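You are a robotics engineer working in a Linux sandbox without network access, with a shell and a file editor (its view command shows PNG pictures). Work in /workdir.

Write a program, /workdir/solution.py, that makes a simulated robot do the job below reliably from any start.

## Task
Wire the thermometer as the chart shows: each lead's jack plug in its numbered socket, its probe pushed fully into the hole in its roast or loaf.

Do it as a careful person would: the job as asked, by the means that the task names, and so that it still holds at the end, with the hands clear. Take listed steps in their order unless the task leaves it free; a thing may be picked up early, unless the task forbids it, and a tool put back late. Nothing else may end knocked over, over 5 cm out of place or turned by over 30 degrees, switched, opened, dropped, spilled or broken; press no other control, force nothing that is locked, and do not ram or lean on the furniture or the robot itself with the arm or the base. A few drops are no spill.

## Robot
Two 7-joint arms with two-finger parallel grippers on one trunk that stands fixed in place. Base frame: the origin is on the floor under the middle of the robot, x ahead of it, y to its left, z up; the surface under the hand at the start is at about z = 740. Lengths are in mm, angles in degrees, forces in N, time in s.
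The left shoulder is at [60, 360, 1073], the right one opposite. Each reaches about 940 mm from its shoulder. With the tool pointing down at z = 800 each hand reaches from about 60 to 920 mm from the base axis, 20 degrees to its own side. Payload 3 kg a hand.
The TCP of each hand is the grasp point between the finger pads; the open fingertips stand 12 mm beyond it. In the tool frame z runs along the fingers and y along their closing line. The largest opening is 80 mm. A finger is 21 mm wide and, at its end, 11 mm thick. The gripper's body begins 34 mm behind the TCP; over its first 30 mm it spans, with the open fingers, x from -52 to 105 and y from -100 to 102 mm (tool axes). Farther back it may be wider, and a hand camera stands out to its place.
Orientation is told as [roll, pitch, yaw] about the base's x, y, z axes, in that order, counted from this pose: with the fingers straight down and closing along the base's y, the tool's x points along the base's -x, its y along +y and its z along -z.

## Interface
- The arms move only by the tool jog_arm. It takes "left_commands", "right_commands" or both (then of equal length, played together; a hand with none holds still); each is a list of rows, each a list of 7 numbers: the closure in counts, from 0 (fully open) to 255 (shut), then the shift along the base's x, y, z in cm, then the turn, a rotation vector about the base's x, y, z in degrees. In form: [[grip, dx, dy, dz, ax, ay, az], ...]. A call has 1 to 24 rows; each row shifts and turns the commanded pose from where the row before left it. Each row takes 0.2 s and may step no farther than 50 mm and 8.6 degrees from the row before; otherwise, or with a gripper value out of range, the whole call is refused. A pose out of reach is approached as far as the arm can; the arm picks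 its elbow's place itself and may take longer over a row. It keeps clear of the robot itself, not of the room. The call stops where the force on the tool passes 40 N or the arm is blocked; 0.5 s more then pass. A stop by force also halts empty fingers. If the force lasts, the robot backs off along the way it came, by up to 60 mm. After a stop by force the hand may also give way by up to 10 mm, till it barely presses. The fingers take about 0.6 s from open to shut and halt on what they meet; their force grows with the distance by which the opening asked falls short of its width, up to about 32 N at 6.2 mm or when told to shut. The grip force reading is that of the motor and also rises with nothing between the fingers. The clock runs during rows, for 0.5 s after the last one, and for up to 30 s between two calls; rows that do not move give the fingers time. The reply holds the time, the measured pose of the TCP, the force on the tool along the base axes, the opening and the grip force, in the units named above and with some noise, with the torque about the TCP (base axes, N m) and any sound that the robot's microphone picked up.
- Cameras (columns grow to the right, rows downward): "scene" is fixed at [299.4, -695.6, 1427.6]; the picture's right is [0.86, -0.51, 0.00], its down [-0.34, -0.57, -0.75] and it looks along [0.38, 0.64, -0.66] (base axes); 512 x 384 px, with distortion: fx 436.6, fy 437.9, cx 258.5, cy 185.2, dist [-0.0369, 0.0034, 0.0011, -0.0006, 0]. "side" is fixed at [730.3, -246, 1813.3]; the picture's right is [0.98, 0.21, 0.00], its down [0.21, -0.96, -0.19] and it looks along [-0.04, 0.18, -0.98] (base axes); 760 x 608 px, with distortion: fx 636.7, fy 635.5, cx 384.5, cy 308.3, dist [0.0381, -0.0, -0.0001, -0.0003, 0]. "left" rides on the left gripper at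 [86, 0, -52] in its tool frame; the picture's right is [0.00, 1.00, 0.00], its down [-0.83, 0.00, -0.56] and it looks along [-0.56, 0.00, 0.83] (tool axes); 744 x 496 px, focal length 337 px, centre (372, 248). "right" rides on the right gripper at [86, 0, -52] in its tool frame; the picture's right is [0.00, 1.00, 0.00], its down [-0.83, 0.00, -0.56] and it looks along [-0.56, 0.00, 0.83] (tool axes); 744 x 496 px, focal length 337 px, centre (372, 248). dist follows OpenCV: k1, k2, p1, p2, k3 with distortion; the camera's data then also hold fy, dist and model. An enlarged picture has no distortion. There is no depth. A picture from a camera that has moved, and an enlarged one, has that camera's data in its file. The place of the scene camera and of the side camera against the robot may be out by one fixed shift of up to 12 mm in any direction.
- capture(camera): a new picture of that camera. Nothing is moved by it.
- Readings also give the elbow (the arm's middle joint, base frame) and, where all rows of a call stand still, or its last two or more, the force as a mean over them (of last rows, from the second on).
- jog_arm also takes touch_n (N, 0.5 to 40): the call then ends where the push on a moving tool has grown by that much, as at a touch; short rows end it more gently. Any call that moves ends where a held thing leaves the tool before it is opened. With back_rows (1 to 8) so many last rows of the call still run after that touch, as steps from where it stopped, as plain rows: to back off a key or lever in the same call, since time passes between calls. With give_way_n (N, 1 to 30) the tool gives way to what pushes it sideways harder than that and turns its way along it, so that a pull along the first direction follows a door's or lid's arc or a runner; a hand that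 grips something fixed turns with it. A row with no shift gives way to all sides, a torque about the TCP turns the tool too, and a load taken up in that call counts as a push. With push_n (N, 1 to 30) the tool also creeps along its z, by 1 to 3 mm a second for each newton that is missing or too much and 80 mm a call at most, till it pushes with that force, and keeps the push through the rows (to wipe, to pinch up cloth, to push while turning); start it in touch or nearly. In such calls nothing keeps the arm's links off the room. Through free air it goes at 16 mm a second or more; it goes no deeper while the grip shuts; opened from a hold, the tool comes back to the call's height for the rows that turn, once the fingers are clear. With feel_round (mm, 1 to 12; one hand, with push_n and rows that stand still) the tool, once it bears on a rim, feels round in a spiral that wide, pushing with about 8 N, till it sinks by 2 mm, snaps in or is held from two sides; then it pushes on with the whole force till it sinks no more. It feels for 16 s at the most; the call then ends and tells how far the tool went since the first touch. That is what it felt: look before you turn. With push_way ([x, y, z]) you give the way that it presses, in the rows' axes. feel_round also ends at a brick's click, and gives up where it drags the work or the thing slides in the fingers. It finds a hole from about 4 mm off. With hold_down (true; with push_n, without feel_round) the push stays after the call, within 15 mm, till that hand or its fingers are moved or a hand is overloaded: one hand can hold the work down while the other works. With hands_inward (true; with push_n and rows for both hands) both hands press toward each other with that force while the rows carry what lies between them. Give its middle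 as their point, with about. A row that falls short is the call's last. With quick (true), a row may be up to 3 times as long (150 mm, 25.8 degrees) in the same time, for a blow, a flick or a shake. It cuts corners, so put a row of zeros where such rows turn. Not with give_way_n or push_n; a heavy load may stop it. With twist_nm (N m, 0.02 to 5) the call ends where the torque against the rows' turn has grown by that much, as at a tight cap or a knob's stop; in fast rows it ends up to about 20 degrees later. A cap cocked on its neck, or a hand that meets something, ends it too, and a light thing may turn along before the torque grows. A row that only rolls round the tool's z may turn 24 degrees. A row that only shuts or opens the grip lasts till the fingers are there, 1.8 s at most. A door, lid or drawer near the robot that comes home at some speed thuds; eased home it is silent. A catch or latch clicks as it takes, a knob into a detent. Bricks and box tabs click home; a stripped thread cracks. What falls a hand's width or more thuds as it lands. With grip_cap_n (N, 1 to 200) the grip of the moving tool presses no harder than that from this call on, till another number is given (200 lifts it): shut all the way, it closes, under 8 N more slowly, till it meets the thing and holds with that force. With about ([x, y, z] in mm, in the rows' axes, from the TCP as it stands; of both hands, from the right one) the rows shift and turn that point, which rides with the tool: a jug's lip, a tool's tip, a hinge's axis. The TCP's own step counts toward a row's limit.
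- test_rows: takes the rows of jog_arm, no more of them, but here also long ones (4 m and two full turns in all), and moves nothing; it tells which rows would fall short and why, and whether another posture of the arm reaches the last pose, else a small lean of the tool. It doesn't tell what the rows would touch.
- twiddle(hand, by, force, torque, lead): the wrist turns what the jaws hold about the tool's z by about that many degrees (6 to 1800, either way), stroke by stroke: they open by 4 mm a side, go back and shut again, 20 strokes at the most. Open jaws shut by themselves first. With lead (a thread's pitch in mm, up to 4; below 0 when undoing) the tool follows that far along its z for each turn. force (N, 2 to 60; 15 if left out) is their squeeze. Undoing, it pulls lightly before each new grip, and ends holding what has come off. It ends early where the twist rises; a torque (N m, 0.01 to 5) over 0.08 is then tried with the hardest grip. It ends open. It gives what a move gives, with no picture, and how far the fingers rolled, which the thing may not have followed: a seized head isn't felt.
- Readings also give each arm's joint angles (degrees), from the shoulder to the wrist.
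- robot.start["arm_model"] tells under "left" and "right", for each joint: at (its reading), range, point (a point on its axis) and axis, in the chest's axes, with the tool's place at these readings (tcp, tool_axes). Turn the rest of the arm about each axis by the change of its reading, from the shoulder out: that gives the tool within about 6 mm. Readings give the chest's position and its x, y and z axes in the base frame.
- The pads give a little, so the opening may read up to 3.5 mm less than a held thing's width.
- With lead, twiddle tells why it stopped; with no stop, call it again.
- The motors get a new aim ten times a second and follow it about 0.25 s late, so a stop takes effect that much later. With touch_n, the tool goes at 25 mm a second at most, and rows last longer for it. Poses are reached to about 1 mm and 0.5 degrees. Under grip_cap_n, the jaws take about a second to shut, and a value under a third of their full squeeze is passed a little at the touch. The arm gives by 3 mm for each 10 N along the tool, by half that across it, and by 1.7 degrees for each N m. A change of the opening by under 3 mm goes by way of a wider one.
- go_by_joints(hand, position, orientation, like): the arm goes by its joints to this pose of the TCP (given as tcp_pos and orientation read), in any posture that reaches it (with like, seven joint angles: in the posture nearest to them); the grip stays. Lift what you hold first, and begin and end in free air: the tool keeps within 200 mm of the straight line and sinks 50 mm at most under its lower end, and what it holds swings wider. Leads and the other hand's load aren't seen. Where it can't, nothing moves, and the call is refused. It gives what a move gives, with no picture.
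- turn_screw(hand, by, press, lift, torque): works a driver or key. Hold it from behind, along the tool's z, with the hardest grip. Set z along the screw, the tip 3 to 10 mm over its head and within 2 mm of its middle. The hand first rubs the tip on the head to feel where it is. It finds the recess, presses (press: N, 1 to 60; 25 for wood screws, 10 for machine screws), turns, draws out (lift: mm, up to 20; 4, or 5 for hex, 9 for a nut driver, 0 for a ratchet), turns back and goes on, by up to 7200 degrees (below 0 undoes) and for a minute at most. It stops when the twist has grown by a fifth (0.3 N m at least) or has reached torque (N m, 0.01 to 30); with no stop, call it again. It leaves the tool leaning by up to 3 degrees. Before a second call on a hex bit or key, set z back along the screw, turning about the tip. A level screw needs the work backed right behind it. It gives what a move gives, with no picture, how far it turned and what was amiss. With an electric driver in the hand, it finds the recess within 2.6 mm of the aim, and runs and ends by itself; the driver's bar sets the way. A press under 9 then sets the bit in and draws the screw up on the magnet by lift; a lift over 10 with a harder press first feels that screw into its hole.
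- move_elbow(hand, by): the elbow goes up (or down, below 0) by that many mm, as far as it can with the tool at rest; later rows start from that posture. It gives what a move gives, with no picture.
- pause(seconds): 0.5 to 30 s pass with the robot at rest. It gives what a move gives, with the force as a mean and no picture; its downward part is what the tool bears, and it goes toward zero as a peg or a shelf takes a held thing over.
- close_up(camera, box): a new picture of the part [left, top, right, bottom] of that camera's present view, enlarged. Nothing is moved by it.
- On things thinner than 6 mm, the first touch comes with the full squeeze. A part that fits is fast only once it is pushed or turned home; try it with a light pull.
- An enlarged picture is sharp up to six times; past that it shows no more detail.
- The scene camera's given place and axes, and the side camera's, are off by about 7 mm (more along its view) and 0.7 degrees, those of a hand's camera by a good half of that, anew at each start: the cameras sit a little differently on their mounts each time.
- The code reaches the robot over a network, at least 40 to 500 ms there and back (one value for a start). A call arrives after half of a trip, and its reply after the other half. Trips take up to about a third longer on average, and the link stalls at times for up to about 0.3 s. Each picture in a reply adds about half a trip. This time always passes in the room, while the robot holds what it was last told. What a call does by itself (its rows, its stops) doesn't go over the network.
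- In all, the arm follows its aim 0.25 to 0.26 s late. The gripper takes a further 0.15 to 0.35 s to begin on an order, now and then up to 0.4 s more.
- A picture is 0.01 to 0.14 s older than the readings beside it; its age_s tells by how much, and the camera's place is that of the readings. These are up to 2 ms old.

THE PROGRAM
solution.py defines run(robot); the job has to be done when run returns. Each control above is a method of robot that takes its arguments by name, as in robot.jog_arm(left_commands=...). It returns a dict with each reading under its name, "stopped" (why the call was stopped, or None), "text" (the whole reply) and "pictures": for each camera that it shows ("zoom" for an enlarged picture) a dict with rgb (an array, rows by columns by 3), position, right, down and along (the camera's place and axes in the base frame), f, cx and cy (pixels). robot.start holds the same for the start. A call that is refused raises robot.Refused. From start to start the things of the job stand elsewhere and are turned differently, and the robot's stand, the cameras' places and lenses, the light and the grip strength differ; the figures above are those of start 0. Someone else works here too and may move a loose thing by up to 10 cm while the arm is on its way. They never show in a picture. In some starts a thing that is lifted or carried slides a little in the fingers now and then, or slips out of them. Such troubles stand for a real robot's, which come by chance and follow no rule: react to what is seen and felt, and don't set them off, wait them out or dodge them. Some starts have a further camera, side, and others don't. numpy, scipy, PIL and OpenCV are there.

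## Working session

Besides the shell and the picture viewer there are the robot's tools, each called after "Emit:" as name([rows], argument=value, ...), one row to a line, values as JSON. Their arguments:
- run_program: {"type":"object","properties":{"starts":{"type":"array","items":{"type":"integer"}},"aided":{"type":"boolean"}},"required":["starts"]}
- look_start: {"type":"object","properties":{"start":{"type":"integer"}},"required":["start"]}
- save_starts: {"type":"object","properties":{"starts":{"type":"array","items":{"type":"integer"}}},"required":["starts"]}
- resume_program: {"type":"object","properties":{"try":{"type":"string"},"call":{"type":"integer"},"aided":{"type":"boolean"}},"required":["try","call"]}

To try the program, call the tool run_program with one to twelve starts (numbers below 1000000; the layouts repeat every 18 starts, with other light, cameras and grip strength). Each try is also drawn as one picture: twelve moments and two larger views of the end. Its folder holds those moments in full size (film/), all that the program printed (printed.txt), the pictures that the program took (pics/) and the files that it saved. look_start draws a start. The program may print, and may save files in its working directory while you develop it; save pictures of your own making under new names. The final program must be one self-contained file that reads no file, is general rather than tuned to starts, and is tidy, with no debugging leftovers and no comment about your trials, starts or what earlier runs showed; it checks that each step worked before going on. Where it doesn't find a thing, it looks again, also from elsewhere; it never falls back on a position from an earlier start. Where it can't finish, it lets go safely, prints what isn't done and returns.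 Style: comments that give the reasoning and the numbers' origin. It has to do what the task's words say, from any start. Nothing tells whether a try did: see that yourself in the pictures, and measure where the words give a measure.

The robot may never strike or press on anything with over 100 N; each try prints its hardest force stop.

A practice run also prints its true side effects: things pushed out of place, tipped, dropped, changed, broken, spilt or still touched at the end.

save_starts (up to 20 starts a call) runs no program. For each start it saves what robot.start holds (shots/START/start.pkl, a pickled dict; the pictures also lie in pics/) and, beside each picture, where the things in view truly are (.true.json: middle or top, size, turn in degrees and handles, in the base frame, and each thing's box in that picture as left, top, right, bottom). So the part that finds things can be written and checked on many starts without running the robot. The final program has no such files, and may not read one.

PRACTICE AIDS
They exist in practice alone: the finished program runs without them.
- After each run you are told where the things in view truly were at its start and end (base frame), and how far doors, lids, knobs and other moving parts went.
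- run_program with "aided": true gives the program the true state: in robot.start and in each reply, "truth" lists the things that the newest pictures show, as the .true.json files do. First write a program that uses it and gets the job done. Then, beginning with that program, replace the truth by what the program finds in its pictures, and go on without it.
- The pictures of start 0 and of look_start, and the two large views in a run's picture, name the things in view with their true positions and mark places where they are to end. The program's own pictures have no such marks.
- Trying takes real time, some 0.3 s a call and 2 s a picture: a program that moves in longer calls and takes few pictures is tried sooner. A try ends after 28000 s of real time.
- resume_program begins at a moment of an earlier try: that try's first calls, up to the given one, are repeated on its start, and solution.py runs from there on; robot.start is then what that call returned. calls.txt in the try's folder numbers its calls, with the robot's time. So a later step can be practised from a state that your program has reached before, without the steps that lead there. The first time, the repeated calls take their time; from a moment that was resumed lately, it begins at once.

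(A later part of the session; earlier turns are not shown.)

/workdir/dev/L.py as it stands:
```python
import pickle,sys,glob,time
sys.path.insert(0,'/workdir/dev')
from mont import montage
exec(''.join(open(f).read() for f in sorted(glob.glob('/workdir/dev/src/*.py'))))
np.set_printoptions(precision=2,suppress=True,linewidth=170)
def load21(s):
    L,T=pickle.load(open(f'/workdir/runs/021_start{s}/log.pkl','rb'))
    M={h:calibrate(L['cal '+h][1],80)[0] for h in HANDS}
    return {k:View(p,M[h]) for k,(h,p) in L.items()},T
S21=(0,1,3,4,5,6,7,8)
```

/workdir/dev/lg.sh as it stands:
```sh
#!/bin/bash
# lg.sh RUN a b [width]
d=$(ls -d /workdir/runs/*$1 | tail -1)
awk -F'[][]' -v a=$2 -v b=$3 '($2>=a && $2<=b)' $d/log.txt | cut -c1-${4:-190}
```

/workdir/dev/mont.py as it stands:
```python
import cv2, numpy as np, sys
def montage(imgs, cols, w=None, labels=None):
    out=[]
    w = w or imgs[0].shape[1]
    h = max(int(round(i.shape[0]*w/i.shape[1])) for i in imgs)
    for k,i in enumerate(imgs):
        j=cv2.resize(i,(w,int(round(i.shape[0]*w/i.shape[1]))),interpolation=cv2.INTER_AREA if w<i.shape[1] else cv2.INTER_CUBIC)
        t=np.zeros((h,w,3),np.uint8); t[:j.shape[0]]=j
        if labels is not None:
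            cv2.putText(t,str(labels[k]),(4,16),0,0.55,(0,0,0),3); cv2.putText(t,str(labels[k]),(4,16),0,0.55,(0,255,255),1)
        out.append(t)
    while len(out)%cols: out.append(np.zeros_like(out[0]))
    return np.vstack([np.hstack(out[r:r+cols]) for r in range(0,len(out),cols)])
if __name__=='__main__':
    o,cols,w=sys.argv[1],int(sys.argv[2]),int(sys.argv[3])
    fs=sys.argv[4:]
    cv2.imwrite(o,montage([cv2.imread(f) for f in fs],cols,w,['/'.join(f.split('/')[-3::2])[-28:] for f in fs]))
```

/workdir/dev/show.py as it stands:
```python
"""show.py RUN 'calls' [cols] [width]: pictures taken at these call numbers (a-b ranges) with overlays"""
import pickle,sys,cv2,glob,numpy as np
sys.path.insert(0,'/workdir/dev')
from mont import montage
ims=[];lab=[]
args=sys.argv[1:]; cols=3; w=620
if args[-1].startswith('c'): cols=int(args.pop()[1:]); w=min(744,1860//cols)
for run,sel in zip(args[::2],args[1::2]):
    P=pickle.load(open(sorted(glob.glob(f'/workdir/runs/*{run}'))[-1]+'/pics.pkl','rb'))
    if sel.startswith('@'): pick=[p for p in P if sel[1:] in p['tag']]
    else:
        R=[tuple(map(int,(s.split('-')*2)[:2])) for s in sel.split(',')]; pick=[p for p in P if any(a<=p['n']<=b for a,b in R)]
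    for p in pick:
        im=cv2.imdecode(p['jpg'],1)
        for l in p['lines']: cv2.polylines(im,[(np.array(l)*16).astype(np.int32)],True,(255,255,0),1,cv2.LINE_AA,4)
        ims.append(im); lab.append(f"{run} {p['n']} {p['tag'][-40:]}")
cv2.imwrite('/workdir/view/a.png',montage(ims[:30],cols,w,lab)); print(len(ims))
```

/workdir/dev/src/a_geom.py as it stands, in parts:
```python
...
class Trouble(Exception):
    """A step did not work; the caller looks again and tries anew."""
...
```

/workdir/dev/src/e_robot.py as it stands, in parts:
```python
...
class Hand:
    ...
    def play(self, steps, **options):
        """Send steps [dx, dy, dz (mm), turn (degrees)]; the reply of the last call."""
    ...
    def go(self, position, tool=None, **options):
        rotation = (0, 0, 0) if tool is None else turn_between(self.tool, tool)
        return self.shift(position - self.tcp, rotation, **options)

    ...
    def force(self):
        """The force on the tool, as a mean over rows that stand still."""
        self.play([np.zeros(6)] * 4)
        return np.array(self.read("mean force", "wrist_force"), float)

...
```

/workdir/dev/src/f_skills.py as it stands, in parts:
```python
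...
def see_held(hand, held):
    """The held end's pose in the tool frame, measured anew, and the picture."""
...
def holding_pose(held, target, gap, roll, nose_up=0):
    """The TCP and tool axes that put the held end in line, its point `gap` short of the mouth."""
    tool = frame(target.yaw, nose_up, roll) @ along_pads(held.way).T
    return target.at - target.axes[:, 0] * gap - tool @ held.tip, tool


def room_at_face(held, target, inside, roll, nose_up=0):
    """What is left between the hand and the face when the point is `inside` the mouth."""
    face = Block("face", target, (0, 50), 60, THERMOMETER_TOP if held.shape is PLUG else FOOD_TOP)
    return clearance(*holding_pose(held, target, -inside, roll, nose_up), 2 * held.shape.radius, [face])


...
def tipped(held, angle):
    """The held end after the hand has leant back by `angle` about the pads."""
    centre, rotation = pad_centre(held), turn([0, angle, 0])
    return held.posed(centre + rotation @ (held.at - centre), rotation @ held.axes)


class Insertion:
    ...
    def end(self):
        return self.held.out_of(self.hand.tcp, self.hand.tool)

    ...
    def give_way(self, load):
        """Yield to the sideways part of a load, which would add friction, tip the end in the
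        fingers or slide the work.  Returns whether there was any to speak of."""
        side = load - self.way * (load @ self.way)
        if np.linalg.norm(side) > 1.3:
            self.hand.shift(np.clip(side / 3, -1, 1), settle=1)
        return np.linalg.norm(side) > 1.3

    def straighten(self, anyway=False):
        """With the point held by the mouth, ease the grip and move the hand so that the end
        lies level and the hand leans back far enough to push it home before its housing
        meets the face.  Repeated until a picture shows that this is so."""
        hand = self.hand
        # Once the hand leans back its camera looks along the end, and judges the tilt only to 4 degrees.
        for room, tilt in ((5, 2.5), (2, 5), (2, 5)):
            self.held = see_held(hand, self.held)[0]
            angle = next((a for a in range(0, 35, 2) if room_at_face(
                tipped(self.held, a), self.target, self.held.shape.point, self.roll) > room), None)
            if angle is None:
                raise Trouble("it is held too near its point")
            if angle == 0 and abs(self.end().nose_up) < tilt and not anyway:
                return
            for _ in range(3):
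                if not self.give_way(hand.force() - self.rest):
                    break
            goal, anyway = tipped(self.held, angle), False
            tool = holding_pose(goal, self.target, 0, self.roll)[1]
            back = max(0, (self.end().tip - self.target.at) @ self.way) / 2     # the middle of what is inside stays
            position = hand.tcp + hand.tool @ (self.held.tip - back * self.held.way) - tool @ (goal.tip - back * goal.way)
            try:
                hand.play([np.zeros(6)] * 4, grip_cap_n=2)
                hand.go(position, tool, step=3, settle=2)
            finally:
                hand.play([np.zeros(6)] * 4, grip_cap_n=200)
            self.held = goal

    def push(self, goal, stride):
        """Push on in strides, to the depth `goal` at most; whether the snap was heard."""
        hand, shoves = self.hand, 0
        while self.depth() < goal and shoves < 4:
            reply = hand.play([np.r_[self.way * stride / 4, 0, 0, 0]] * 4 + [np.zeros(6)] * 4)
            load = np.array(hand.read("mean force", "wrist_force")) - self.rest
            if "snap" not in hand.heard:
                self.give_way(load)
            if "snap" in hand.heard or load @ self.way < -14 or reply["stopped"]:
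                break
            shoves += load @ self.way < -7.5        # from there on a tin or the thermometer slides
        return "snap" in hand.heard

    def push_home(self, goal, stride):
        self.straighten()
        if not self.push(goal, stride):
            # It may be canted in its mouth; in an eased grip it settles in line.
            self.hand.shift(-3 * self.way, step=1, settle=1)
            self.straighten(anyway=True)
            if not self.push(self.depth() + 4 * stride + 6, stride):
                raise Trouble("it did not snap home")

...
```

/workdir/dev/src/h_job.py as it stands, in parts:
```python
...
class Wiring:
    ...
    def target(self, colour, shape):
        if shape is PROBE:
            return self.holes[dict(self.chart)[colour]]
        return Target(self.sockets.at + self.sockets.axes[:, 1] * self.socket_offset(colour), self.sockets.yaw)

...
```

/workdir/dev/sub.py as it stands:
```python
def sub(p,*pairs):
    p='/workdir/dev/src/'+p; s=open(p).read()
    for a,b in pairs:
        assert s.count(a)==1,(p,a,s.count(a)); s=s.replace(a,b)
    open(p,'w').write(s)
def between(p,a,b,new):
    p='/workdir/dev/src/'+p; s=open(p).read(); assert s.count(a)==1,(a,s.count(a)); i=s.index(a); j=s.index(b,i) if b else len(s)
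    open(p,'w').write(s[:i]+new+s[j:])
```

```bash
cd /workdir && dev/lg.sh 031_start48 378 418 150 | grep -v 'circ\|>force\|grip_='; dev/lg.sh 031_start48 455 485 150 | grep -v 'circ\|>force\|grip_='
```

```text
[378] probe_in>line_up r 8 g 255 [11 -0.6 2.8] touch=4 -> [700.3 -272.6 792.4] [20 -15 -8] F [-0.1 0.2 -0 ] w 12.7 T [734 -272 785] 90
[379] fit blue probe [714.5 -270.9 783.5] yaw -2.0 up -0.1 q 0.73 tool [-11.9 0 11.8] lean 16.1 err [0.5 0.4 -1.5] 90
[379] off [6.3 -0.3 0.9] twist [0.2 -0.1 -0 ]
[380] probe_in>line_up r 3 g 255 [-0 -0.3 0.9] touch=4 -> [700.2 -272.5 791.7] [20 -15 -8] F [-0.1 -0.1 -0.3] w 12.7 T [734 -272 786] 90
[381] fit blue probe [715.3 -271.6 784.7] yaw -2.0 up -0.1 q 0.73 tool [-12 0 11.9] lean 16.1 err [1.3 -0.2 -1.3] 90
[382] line_up>sight r 5 g 255 [-3 0.1 -3 ] touch=4 -> [697.6 -273.2 790.9] [20 -15 -8] F [-0.1 -0.1 -0.2] w 12.7 T [731 -272 784] 90
[383] fit blue probe [712 -271 783.3] yaw -2.0 up -0.1 q 0.72 tool [-11.5 0 11.6] lean 16.2 err [1 0.3 -0.7] 90
[383] off [8.4 -0 2 ] twist [0.2 -0.1 -0 ]
[384] probe_in>line_up r 4 g 255 [1.4 -0.1 2 ] touch=4 -> [699 -273 793.7] [20 -15 -8] F [-0.1 0.1 -0.2] w 12.7 T [732 -272 786] 90
[385] fit blue probe [713.2 -270.5 785.8] yaw -2.0 up -0.0 q 0.75 tool [-11.9 0 11.8] lean 16.1 err [1.1 0.9 -0.2] 90
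[385] off [7.2 -0.3 0.1] twist [0.1 -0 -0 ]
[386] enter>feel r 24 g 255 [16.3 -0.6 0 ] touch=2.5 -> [715.3 -274.1 792.2] [20 -15 -8] F [0.6 0 0 ] w 12.7 T [748 -272 785] 90
[387] enter>feel r 13 g 255 [8.9 -0.3 0 ] touch=2.5 -> [724.3 -273.3 793.3] [21 -15 -7] F [1.5 0.4 0.7] w 12.7 T [758 -273 785] 89
[388] fit blue probe [738.6 -272.9 783.6] yaw -1.7 up -0.3 q 0.71 tool [-12 0 11.8] lean 16.0 err [0.7 -0.5 -1.5] 89
[391] push_home>straighten r 9 g 255 [-0.8 0.4 -0.7] [0 -6 -2] -> [723.9 -273 792 ] [21 -20 -10] F [-0.2 -0.8 -0.2] w 13.6 T [758 -272 785] 90
[393] fit blue probe [739.4 -271.4 784.2] yaw -2.8 up 0.6 q 0.61 tool [-11.7 -0.1 13.1] lean 21.2 err [1.4 -0.4 -0.6] 90
[393] fit blue probe [738.6 -270.9 785.2] yaw -1.4 up 2.7 q 0.59 tool [-11.2 0.7 12.1] lean 19.7 err [0.6 0.6 1.1] 90
[393] fit blue probe [738.4 -271.9 785.6] yaw -4.0 up 3.7 q 0.60 tool [-11.4 -0.1 11.4] lean 17.9 err [0.4 -1.3 1.8] 90
[393] fit blue probe [739.4 -271.4 784.2] yaw -2.8 up 0.5 q 0.61 tool [-11.7 -0.1 13.2] lean 21.3 err [1.4 -0.3 -0.7] 90
[393] fit blue probe [739.3 -271.4 784.2] yaw -2.7 up 0.5 q 0.61 tool [-11.6 -0.1 13.1] lean 21.3 err [1.3 -0.3 -0.6] 90
[393] fit blue probe [734.5 -270.3 779.5] yaw 7.9 up -19.1 q 0.18 tool [-5.4 -0.9 15.6] lean 43.3 err [-4.2 4.9 -12 ] 90
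[393] fit blue probe [738 -270.5 783.3] yaw -9.6 up 20.6 q 0.01 tool [-9.9 0.4 13.6] lean 0.2 err [-1.3 -1.9 5.4] 90
[393] fit blue probe [741 -270.3 781.1] yaw 0.0 up -6.7 q 0.67 tool [-11.9 -0.1 16.7] lean 29.0 err [2.8 1.7 -6.2] 90
[393] fit blue probe [738.6 -272.1 785.2] yaw -4.5 up 2.9 q 0.59 tool [-11.4 -0.4 11.7] lean 18.5 err [0.7 -1.6 1.2] 90
[396] push_home>straighten r 9 g 255 [-1.6 3 -9.2] [0 -7 -2] -> [723.3 -271.2 782.9] [22 -28 -12] F [2.3 -1.6 1.5] w 13.6 T [758 -271 780] 96
[398] fit blue probe [740.6 -268.8 775.1] yaw -3.1 up -0.2 q 0.78 tool [-11.6 -0.5 16.3] lean 29.2 err [2.5 1.2 -5 ] 96
[399] push_home>push r 8 g 255 [5 -0.2 0 ] -> [724.1 -270.4 782.4] [22 -28 -12] F [-5.6 -0.5 1.8] w 12.8 T [761 -270 780] 97
[400] push>give_way r 2 g 255 [-0 -0.3 0.7] -> [724.1 -270.4 782.4] [22 -28 -12] F [-6.2 -0.3 1.9] w 12.8 T [761 -270 780] 97
[401] push_home>push r 8 g 255 [5 -0.2 0 ] -> [729.6 -269.5 782.6] [22 -27 -12] F [-5.3 -0 0.5] w 12.7 T [765 -269 780] 97
[402] push_home>push r 8 g 255 [5 -0.2 0 ] -> [735.5 -270 782.5] [22 -27 -12] F [-3.2 0.8 -0.9] w 12.7 T [771 -270 780] 96
[403] push_home>push r 8 g 255 [5 -0.2 0 ] -> [741.5 -270.2 783.2] [22 -27 -12] F [-5.1 0.5 0.2] w 12.7 T [775 -270 780] 96
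[404] push_home>push r 8 g 255 [5 -0.2 0 ] -> [743.7 -269.7 782.6] [22 -27 -12] F [-10.8 0.3 0.7] w 12.8 T [778 -270 780] 97
[405] push_home>push r 8 g 255 [5 -0.2 0 ] -> [747.8 -270.2 783.6] [22 -27 -12] F [-11.1 0.6 0.4] w 12.7 T [782 -269 780] 97
[406] push_home>push r 8 g 255 [5 -0.2 0 ] -> [753 -270.4 783.4] [22 -27 -12] F [-11.3 1 1.4] w 12.7 T [787 -269 780] 97
[407] push>give_way r 2 g 255 [0 0.2 0.5] -> [753.2 -270.3 783.6] [22 -27 -12] F [-10.2 0.5 0.8] w 12.7 T [787 -269 780] 97
[408] push_home>push r 8 g 255 [5 -0.2 0 ] -> [758.5 -270.1 783.6] [22 -27 -12] F [-12.5 1.2 0.3] w 12.7 T [792 -269 780] 96
[409] probe_in>push_home r 4 g 255 [-3 0.1 0 ] -> [758.6 -270.2 783.5] [22 -27 -12] F [-4 1.1 -0.9] w 12.7 T [792 -269 780] 96
[410] fit blue probe [775.1 -267.5 774.9] yaw -2.8 up -0.7 q 0.81 tool [-11.3 -0.5 16.2] lean 29.3 err [3.1 0.7 -5.3] 96
[413] push_home>straighten r 3 g 255 [0.2 -1.1 -0.8] [0 -1 1] -> [757.4 -271.6 784.1] [23 -28 -12] F [-0.7 1.8 1.3] w 13.7 T [792 -270 781] 96
[415] fit blue probe [774.5 -270.3 776.2] yaw -2.7 up 0.4 q 0.82 tool [-10.7 -0.6 15.4] lean 29.1 err [2.6 -1.1 -4.6] 96
[416] push_home>push r 8 g 255 [5 -0.2 0 ] -> [757.3 -271.9 783.8] [23 -28 -12] F [-14.8 0.5 5.1] w 12.9 T [793 -270 780] 96
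[417] push>give_way r 2 g 255 [-0 -0 1] -> [757.5 -271.8 783.9] [23 -28 -12] F [-14.3 0.6 3.8] w 12.9 T [793 -270 780] 96
[418] r 19 g 255 [-81 2.8 0 ] touch=12 -> [726.2 -271.5 784.2] [23 -28 -12] F [-0.7 -0.2 1.8] w 12.9 row 11 changed by as much as was asked; the comm 
[455] fit blue probe [711 -275.5 786.4] yaw 2.3 up -0.1 q 0.68 tool [-8.3 0 10.7] lean 16.5 err [0 -0.7 0.3] 90
[455] fit blue probe [711 -276.1 785.1] yaw 0.7 up -3.3 q 0.56 tool [-8 -1 11.6] lean 18.9 err [-0 -1.9 -2 ] 90
[455] fit blue probe [710.5 -274.9 782.6] yaw 0.1 up 11.1 q 0.13 tool [-6.8 -0.7 14.2] lean 5.1 err [-0.9 -0.8 0.5] 90
[455] fit blue probe [711.1 -275.5 786.4] yaw 2.3 up -0.1 q 0.68 tool [-8.4 0 10.7] lean 16.5 err [0.1 -0.6 0.3] 90
[455] fit blue probe [711 -275.5 786.4] yaw 2.3 up -0.1 q 0.69 tool [-8.3 0 10.7] lean 16.5 err [-0 -0.7 0.3] 90
[455] fit blue probe [707 -275 784.8] yaw 8.5 up -13.4 q 0.11 tool [-4.1 0.1 11.2] lean 31.1 err [-4.4 2.5 -5.8] 90
[455] fit blue probe [707.2 -274.1 783.8] yaw -2.9 up 10.0 q 0.08 tool [-3.9 0.6 12.5] lean 5.2 err [-4.1 -1.3 1.2] 90
[455] fit blue probe [711.1 -275.4 786.4] yaw 2.3 up -0.1 q 0.67 tool [-8.4 0.1 10.7] lean 16.5 err [0.1 -0.6 0.3] 90
[455] fit blue probe [711.1 -275.5 786.4] yaw 2.3 up -0.1 q 0.70 tool [-8.4 0 10.7] lean 16.4 err [0.1 -0.7 0.3] 90
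[455] off [7.7 0.4 -0.4] twist [-0.1 -0.1 -0.4]
[456] enter>feel r 24 g 255 [16.7 0.5 0 ] touch=2.5 -> [717.1 -276.4 792.5] [21 -15 -3] F [-0.5 1.2 -1.3] w 12.8 row 24 changed by as much as was aske
[457] enter>feel r 14 g 255 [9.7 0.3 0 ] touch=2.5 -> [721.9 -278.8 792.2] [21 -15 -3] F [0.5 1.2 -0.7] w 12.8 row 10 changed by as much as was asked;
[458] enter>feel r 8 g 255 [5 0.2 0 ] touch=2.5 -> [722.3 -278.4 791 ] [21 -15 -4] F [1.2 0.3 -0.7] w 12.8 row 5 changed by as much as was asked; the 
[459] fit blue probe [733.7 -275.6 784.6] yaw 2.3 up 0.1 q 0.73 tool [-9.1 0 11.1] lean 16.3 err [1.7 -0.8 -0.3] 90
[461] straighten>give_way r 2 g 255 [-0 0.4 -0.5] -> [722 -278.3 790.9] [21 -15 -4] F [2 0 -0.2] w 12.8 T [752 -274 785] 90
[464] push_home>straighten r 10 g 255 [-0.7 -1.3 -1.5] [0 -7 -3] -> [721.1 -280 791.5] [21 -23 -6] F [-0.3 1.4 -0 ] w 13.9 T [752 -275 785] 90
[466] fit blue probe [732.8 -275.2 782.9] yaw 4.1 up -3.4 q 0.71 tool [-8 0.2 13.8] lean 28.1 err [0.7 0.2 -3.3] 90
[467] push_home>push r 8 g 255 [5 0.2 0 ] -> [723.5 -278 791 ] [22 -23 -6] F [-6 0.7 2.7] w 12.9 T [754 -275 785] 90
[468] push>give_way r 2 g 255 [-0 0.3 0.9] -> [723.6 -278 791 ] [22 -23 -6] F [-5.9 0.5 2.1] w 12.9 T [754 -275 785] 90
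[469] push_home>push r 8 g 255 [5 0.2 0 ] -> [728.8 -278.9 790.8] [22 -23 -7] F [-6.2 -0.3 1.7] w 12.9 T [760 -275 785] 90
[470] push>give_way r 2 g 255 [0 -0.1 0.6] -> [728.9 -279 791.1] [21 -23 -7] F [-4.4 -0.6 0.5] w 12.9 T [760 -275 785] 90
[471] push_home>push r 8 g 255 [5 0.2 0 ] -> [732.9 -280.4 790.9] [21 -23 -7] F [-5.7 -0.4 1.1] w 12.6 T [764 -276 785] 90
[472] push_home>push r 8 g 255 [5 0.2 0 ] -> [738.2 -280.4 791.4] [21 -23 -7] F [-5.2 -0.7 0.6] w 12.6 T [769 -276 785] 90
[473] push_home>push r 8 g 255 [5 0.2 0 ] -> [743.5 -281.5 792.8] [21 -23 -7] F [-3.4 -0.7 0.4] w 12.6 T [775 -276 785] 90
[474] push_home>push r 8 g 255 [5 0.2 0 ] -> [749.6 -279.8 791.3] [22 -22 -7] F [-3.2 -1.4 -1.1] w 12.6 T [779 -276 785] 90
[475] push>give_way r 2 g 255 [0 -0.5 -0.4] -> [750.1 -279.9 791.1] [21 -23 -7] F [-3.7 0.2 0.1] w 12.6 T [780 -276 785] 90
[476] push_home>push r 8 g 255 [5 0.2 0 ] -> [752.6 -279.7 790.7] [21 -22 -7] F [-4.9 -1.5 -0.2] w 12.7 T [784 -276 785] 90
[477] push>give_way r 2 g 255 [0 -0.5 -0.1] -> [752.7 -279.8 790.5] [21 -23 -7] F [-4.3 -0.5 0.5] w 12.8 T [784 -276 785] 90
[478] push_home>push r 8 g 255 [5 0.2 0 ] -> [757.6 -279.4 791.5] [21 -23 -7] F [-4.6 -0.3 -0 ] w 12.9 T [789 -277 785] 90
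[479] push_home>push r 8 g 255 [5 0.2 0 ] -> [763.5 -279.6 791.1] [21 -23 -7] F [-5.1 0.6 0.8] w 12.9 T [793 -276 785] 90
[480] push_home>push r 8 g 255 [5 0.2 0 ] -> [767.9 -279.3 791.9] [21 -23 -7] F [-4.8 0.4 1.1] w 12.9 T [798 -276 785] 90
[481] push_home>push r 8 g 255 [5 0.2 0 ] -> [771.6 -280 791.4] [21 -23 -7] F [-4.7 -0.2 0.6] w 12.9 T [803 -276 785] 90
[482] push_home>push r 8 g 255 [5 0.2 0 ] -> [777.9 -278.9 790.6] [21 -23 -7] F [-4.5 -0.3 0.4] w 12.9 snap T [808 -276 785] 90
[483] open_to r 2 g 181 [0 0 0] -> [777.9 -278.9 790.6] [21 -23 -7] F [-0.2 0.1 -0.2] w 22.6 T [808 -276 785] 90
[484] r 5 g 181 [-20 -0.7 40 ] -> [758.4 -280.9 833.5] [21 -23 -7] F [-0.1 1.1 -0.5] w 22.6 T [808 -276 785] 90
[485] park>aim_camera l 2 g 0 [0.1 1 -0.5] [0 0 0] -> [642.8 189.2 1000.1] [0 12 0] F [-0.6 -0.2 0.4] w 80.3 T [808 -276 785] 90
```

```bash
cd /workdir && python3 dev/show.py 031_start48 '286,291,296,310' c2
```

```text
4
```

View /workdir/view/a.png

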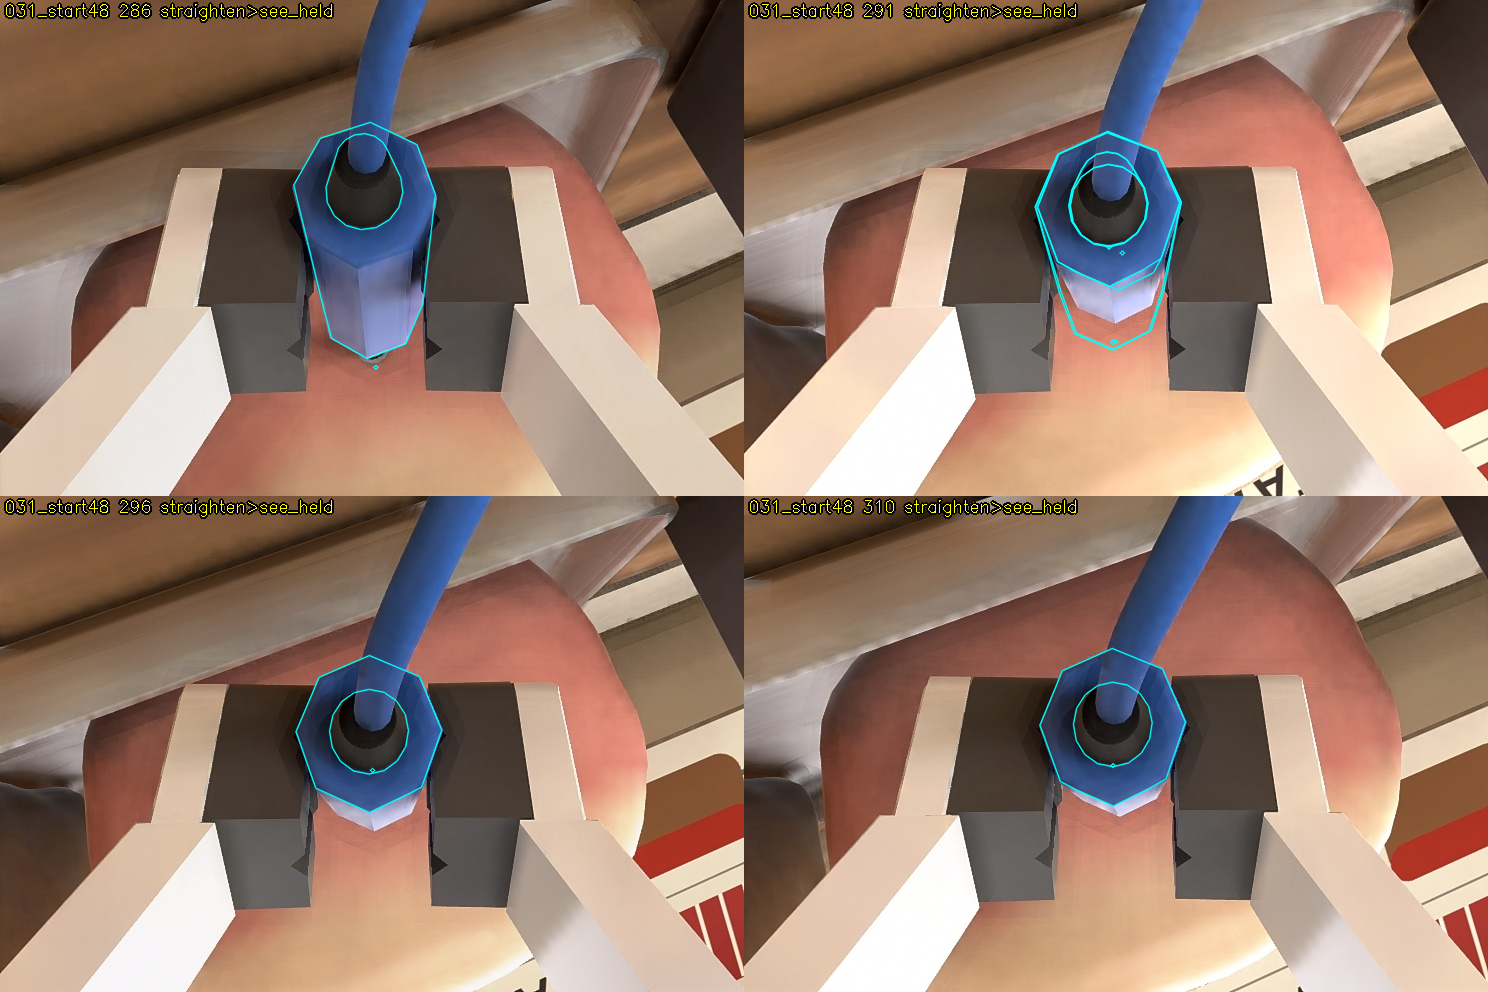

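```bash
cd /workdir && ls runs/031_start58; grep -n "40 N" -r runs/031_start58/calls.txt runs/031_start59/calls.txt runs/029_start49/calls.txt runs/029_start50/calls.txt | cut -c1-600; for r in 029_start49 029_start50; do grep -h -B2 "passed its" $(find runs/$r -name log.txt) | cut -c1-200; done; dev/lg.sh 031_start58 409 416 200
```

```text
calls.txt
film
film.png
log.txt
pics
pics.pkl
printed.txt
solution.py
[303] come_down><genexpr> r 24 g 250 [-0.6 0.1 -115.5] [0 0 0] touch=6 -> [666.8 -266.1 786.4] [0 -23 0] F [0.5 0.2 -0.1] w 0.8 T [655 -323 748] 90
[304] come_down><genexpr> r 6 g 250 [-0.1 0 -13.3] touch=6 -> [668.5 -267.2 772.8] [0 -23 0] F [0.2 -0.1 -0.2] w 0.8 T [655 -323 748] 90
[305] rake>touch_down r 21 g 250 [0 0 -21] touch=3 -> [668.2 -266.8 755.2] [0 -23 0] F [-0.6 -0.6 1 ] w 0.8 row 19 passed its limit at 40 N (the readings ar T [655 -323 748] 90
[379] grasp l 11 g 188 [-0.3 2.8 -31.3] [0 0 0] touch=6 -> [541.3 300.1 769.2] [0 -16 70] F [0.1 -0 0.1] w 20.4 T [551 329 748] 90
[380] fit yellow probe [544.3 309.5 747.2] yaw 71.0 up 0.2 q 0.89 tool [-3.9 -0.4 23.5] lean 15.6 err [-0.6 -0 -0.7] 90
[381] close_at>touch_down l 20 g 188 [0 0 -19.2] touch=3 -> [541.8 299.2 754.4] [0 -16 70] F [0.1 0 -0.6] w 20.4 row 16 passed its limit at 40 N (the readings ar T [551 329 748] 90
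[409] LOOSE blue probe [679 -256] -99 c0; red probe [599 -148] -54 c0; 
[409] CHOOSE blue probe
[409] STEP rake blue probe [702 -218.1 755 ] 79
[410] rake>come_down r 7 g 250 [59 -49.8 -101 ] [0 -35 0] -> [703.1 -217.2 902.2] [0 -23 0] F [-0.7 0.3 0.6] w 0.8 T [675 -275 748] 90
[411] come_down><genexpr> r 24 g 250 [-0.9 -0.8 -113.4] [0 0 0] touch=6 -> [702.1 -218.6 787.8] [0 -23 0] F [-1.1 -0.3 -0.2] w 0.8 T [675 -275 748] 90
[412] come_down><genexpr> r 7 g 250 [-0.1 -0.1 -17.8] touch=6 -> [701.7 -217.3 771.1] [0 -23 0] F [-0.2 0 0.1] w 0.8 T [675 -275 748] 90
[413] rake>touch_down r 21 g 250 [0 0 -21] touch=3 -> [702.8 -216.2 754.3] [0 -23 0] F [-0.8 0 0.4] w 0.8 row 17 passed its limit at 40 N (the readings ar T [675 -275 748] 90
[414] rake>rake r 20 g 250 [-78.7 0 0 ] push_=2 -> [625.6 -216.9 755.8] [0 -23 0] F [1.5 0.5 2 ] w 0.8 T [620 -277 755] 101
[415] rake>rake r 5 g 250 [4 0 30] -> [627 -216.5 785 ] [0 -23 0] F [0 0.1 0.5] w 0.8 T [609 -283 748] 90
[416] park>aim_camera l 2 g 0 [1.9 1.2 0.8] [0 0 0] -> [644.6 391.1 1001.3] [0 12 0] F [0.2 -0.8 0 ] w 79.9 T [609 -283 748] 90
```

```bash
cd /workdir && python3 - <<'E'
import sys
sys.path.insert(0,'/workdir/dev')
from sub import *
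between('f_skills.py','    def straighten(self, anyway=False):','    def push(self, goal, stride):','''    def lean_needed(self):
        """How far the hand has to lean back about the pads to push the end home before its
        housing meets the face."""
        self.held = see_held(self.hand, self.held)[0]
        for angle in range(0, 35, 2):
            if room_at_face(tipped(self.held, angle), self.target, self.held.shape.point, self.roll) > 5:
                return angle
        raise Trouble("it is held too near its point")

    def straighten(self, angle):
        """With the point held by the mouth, ease the grip and move the hand so that the end
        lies level and the hand leans back by `angle` more."""
        hand = self.hand
        for _ in range(3):
            if not self.give_way(hand.force() - self.rest):
                break
        goal = tipped(self.held, angle)
        tool = holding_pose(goal, self.target, 0, self.roll)[1]
        back = max(0, (self.end().tip - self.target.at) @ self.way) / 2     # the middle of what is inside stays
        position = hand.tcp + hand.tool @ (self.held.tip - back * self.held.way) - tool @ (goal.tip - back * goal.way)
        try:
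            hand.play([np.zeros(6)] * 4, grip_cap_n=2)
            hand.go(position, tool, step=3, settle=2)
        finally:
            hand.play([np.zeros(6)] * 4, grip_cap_n=200)
        self.held = goal

''')
sub('f_skills.py',
("""        self.straighten()
        if not self.push(goal, stride):""","""        # At the full lean the camera looks along the end and can't judge its tilt, so that last
        # step is kept short enough to be taken blind.
        angle = self.lean_needed()
        if angle > 14:
            self.straighten(angle - 8)
            angle = self.lean_needed()
        self.straighten(angle)
        if not self.push(goal, stride):"""),
("self.straighten(anyway=True)","self.straighten(0)"))
E
grep -n "def push_home" -A22 dev/src/f_skills.py
```

```text
353:    def push_home(self, goal, stride):
354-        # At the full lean the camera looks along the end and can't judge its tilt, so that last
355-        # step is kept short enough to be taken blind.
356-        angle = self.lean_needed()
357-        if angle > 14:
358-            self.straighten(angle - 8)
359-            angle = self.lean_needed()
360-        self.straighten(angle)
361-        if not self.push(goal, stride):
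362-            # It may be canted in its mouth; in an eased grip it settles in line.
363-            self.hand.shift(-3 * self.way, step=1, settle=1)
364-            self.straighten(0)
365-            if not self.push(self.depth() + 4 * stride + 6, stride):
366-                raise Trouble("it did not snap home")
367-
368-    def plug_in(self):
369-        hand = self.hand
370-        # The pin hides behind the body and depth shows poorly from behind, so the face is
371-        # felt first, on the ring under the mouth.
372-        if not self.feel(self.line_up([(14, 4.5, 3), (7, 4.5, 1.5)], reach=12) + 9):
373-            raise Trouble("the thermometer's face was not met")
374-        face = self.touching_face()
375-        hand.shift(-3 * self.way, settle=1)
```

```bash
cd /workdir && dev/lg.sh 031_start37 148 176 190 | grep -v park;  dev/lg.sh 031_start37 241 262 190 | grep -v park; python3 dev/ortho.py 031_start37 all >/dev/null
```

```text
[148] LOOSE blue probe [663 -333] -98 c0; yellow probe [545 352] 73 c0; green plug [714 -180] -82 c0; green probe [658 357] 73 c0; red plug [654 301] 89 c0; red probe [586 -227] -72 c0; 
[148] CHOOSE green plug
[148] STEP rake green plug [726.8 -150.2 755 ] 69
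[149] rake>come_down r 7 g 250 [82.8 127.7 -100.8] [0 -35 0] -> [727.4 -149 899.5] [0 -23 0] F [0.1 0 -1.2] w 1.1 T [715 -183 747] 90
[150] come_down><genexpr> r 24 g 250 [-0.5 -1.1 -115.3] touch=6 -> [725.6 -149.5 813.4] [0 -23 0] F [0.4 0.6 -1 ] w 1.1 row 20 changed by as much as was asked; the comm T [715 -183 747] 90
[151] come_down><genexpr> r 13 g 250 [1.2 -0.7 -42.4] touch=6 -> [726.6 -148.2 812.8] [0 -23 0] F [-0.2 -0.5 -0.6] w 1.1 row 3 changed by as much as was asked; the comma T [715 -183 747] 90
[151] PRINT green plug: the hand met something on its way down
[157] LOOSE blue probe [665 -332] -98 c0; yellow probe [545 350] 73 c0; green plug [716 -178] -82 c0; green probe [657 355] 73 c0; red plug [653 299] 89 c0; red probe [588 -225] -72 c0; 
[157] CHOOSE green plug
[157] STEP rake green plug [718.8 -148.4 755 ] 63
[158] rake>come_down r 7 g 250 [74.2 128.9 -101.5] [0 -35 0] -> [717.8 -146.4 900.4] [0 -23 0] F [-0.3 0 0.3] w 2.5 T [715 -183 747] 90
[159] come_down><genexpr> r 24 g 250 [0.9 -1.8 -116.1] touch=6 -> [716.9 -149.6 784.8] [0 -23 0] F [0.4 -0.2 0.5] w 2.5 T [715 -183 747] 90
[160] come_down><genexpr> r 6 g 250 [0.1 -0.2 -13.3] touch=6 -> [717.1 -150.4 771.9] [0 -23 0] F [0.2 0.2 -0 ] w 2.5 T [715 -183 747] 90
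[161] rake>touch_down r 21 g 250 [0 0 -21] touch=3 -> [717.8 -150.9 763.1] [0 -23 0] F [-0.4 -0.4 0.7] w 2.5 row 11 changed by as much as was asked; the comm T [716 -183 746] 90
[162] rake>rake r 16 g 250 [-62.9 0 0 ] push_=2 -> [655.6 -151.1 755.7] [0 -23 0] F [1.7 -0.1 2.3] w 2.5 T [716 -183 746] 90
[163] rake>rake r 5 g 250 [4 0 30] -> [658.7 -149.9 783 ] [0 -23 0] F [0 0.3 0.5] w 2.5 T [716 -183 746] 90
[169] LOOSE blue probe [666 -333] -98 c0; yellow probe [545 350] 73 c0; green plug [717 -179] -81 c0; green probe [658 355] 73 c0; red plug [654 299] 89 c0; red probe [589 -226] -72 c0; 
[169] CHOOSE green plug
[169] STEP rake green plug [728.9 -149.6 755 ] 72
[170] rake>come_down r 7 g 250 [85.5 125.7 -101.8] [0 -35 0] -> [728.2 -150.1 900.6] [0 -23 0] F [0 -0.8 1.1] w 2.6 T [716 -183 746] 90
[171] come_down><genexpr> r 24 g 250 [0.6 0.4 -116.2] [0 0 0] touch=6 -> [728.6 -149.8 824 ] [0 -23 0] F [0.6 -0.1 -0.1] w 2.6 row 18 changed by as much as was asked; the comm T [716 -183 74
[172] come_down><genexpr> r 15 g 250 [0.3 0.2 -53 ] touch=6 -> [728.8 -149.1 825.4] [0 -23 0] F [-0.8 -0.8 0.9] w 2.6 row 3 changed by as much as was asked; the comma T [716 -183 746] 90
[172] PRINT green plug: the hand met something on its way down
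[241] LOOSE blue probe [666 -334] -98 c0; yellow probe [544 350] 73 c0; green plug [716 -179] -82 c0; green probe [649 356] 76 c0; red probe [551 -239] -92 c0; 
[241] CHOOSE green plug
[241] STEP rake green plug [733.5 -179.3 755 ] 77
[242] rake>come_down r 7 g 250 [90.1 96.9 -101.7] [0 -35 0] -> [733.5 -179.5 899.7] [0 -23 0] F [0.2 -0.5 0 ] w 2.0 T [716 -183 747] 90
[243] come_down><genexpr> r 24 g 250 [0 0.2 -115.4] [0 0 0] touch=6 -> [732.6 -179.5 824 ] [0 -23 0] F [0 -0.2 -1 ] w 2.0 row 18 changed by as much as was asked; the comm T [716 -183 747] 90
[244] come_down><genexpr> r 15 g 250 [0.9 0.2 -53 ] [0 0 0] touch=6 -> [734.2 -180.2 789 ] [0 -23 0] F [-1.3 0 1 ] w 2.0 row 10 changed by as much as was asked; the comm T [716 -183 747] 90
[244] PRINT green plug: the hand met something on its way down
[250] LOOSE blue probe [664 -332] -98 c0; yellow probe [545 350] 73 c0; green plug [715 -178] -82 c0; green probe [650 356] 76 c0; red probe [550 -237] -92 c0; 
[250] CHOOSE green plug
[250] STEP rake green plug [732.7 -178 755 ] 77
[251] rake>come_down r 7 g 250 [89 98.4 -101.2] [0 -35 0] -> [732.8 -178.2 899.2] [0 -23 0] F [-0.8 0 0 ] w 2.6 T [716 -183 747] 90
[252] come_down><genexpr> r 24 g 250 [-0.1 0.2 -115 ] [0 0 0] touch=6 -> [731.6 -178 783.4] [0 -23 0] F [-0.3 0.3 -0.1] w 2.6 T [716 -183 747] 90
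[253] come_down><genexpr> r 6 g 250 [-0 0 -13.2] touch=6 -> [731.2 -178.5 771.6] [0 -23 0] F [-0.1 0.2 -0 ] w 2.6 T [716 -183 747] 90
[254] rake>touch_down r 21 g 250 [0 0 -21] touch=3 -> [733.2 -178.3 754.8] [0 -23 0] F [0.3 0.1 -0.4] w 2.6 row 19 changed by as much as was asked; the comm T [716 -183 747] 90
[255] rake>rake r 20 g 250 [-77.3 0 0 ] push_=2 -> [653.9 -179 755.3] [0 -23 0] F [1 0.1 1.3] w 2.6 T [636 -175 746] 90
[256] rake>rake r 5 g 250 [4 0 30] -> [657.5 -178.9 783.2] [0 -23 0] F [0.1 0.9 0 ] w 2.6 T [635 -174 746] 90
[262] LOOSE blue probe [666 -334] -98 c0; yellow probe [545 350] 73 c0; green plug [638 -171] -117 c0; green probe [649 355] 76 c0; red probe [552 -239] -92 c0; 
[262] CHOOSE green plug
[262] STEP move green plug cost 1.9 r 6.3 [637.8 -171.5 752.5] [637.8 -171.5 755.5] [600.3 -207.5 787.5]
```

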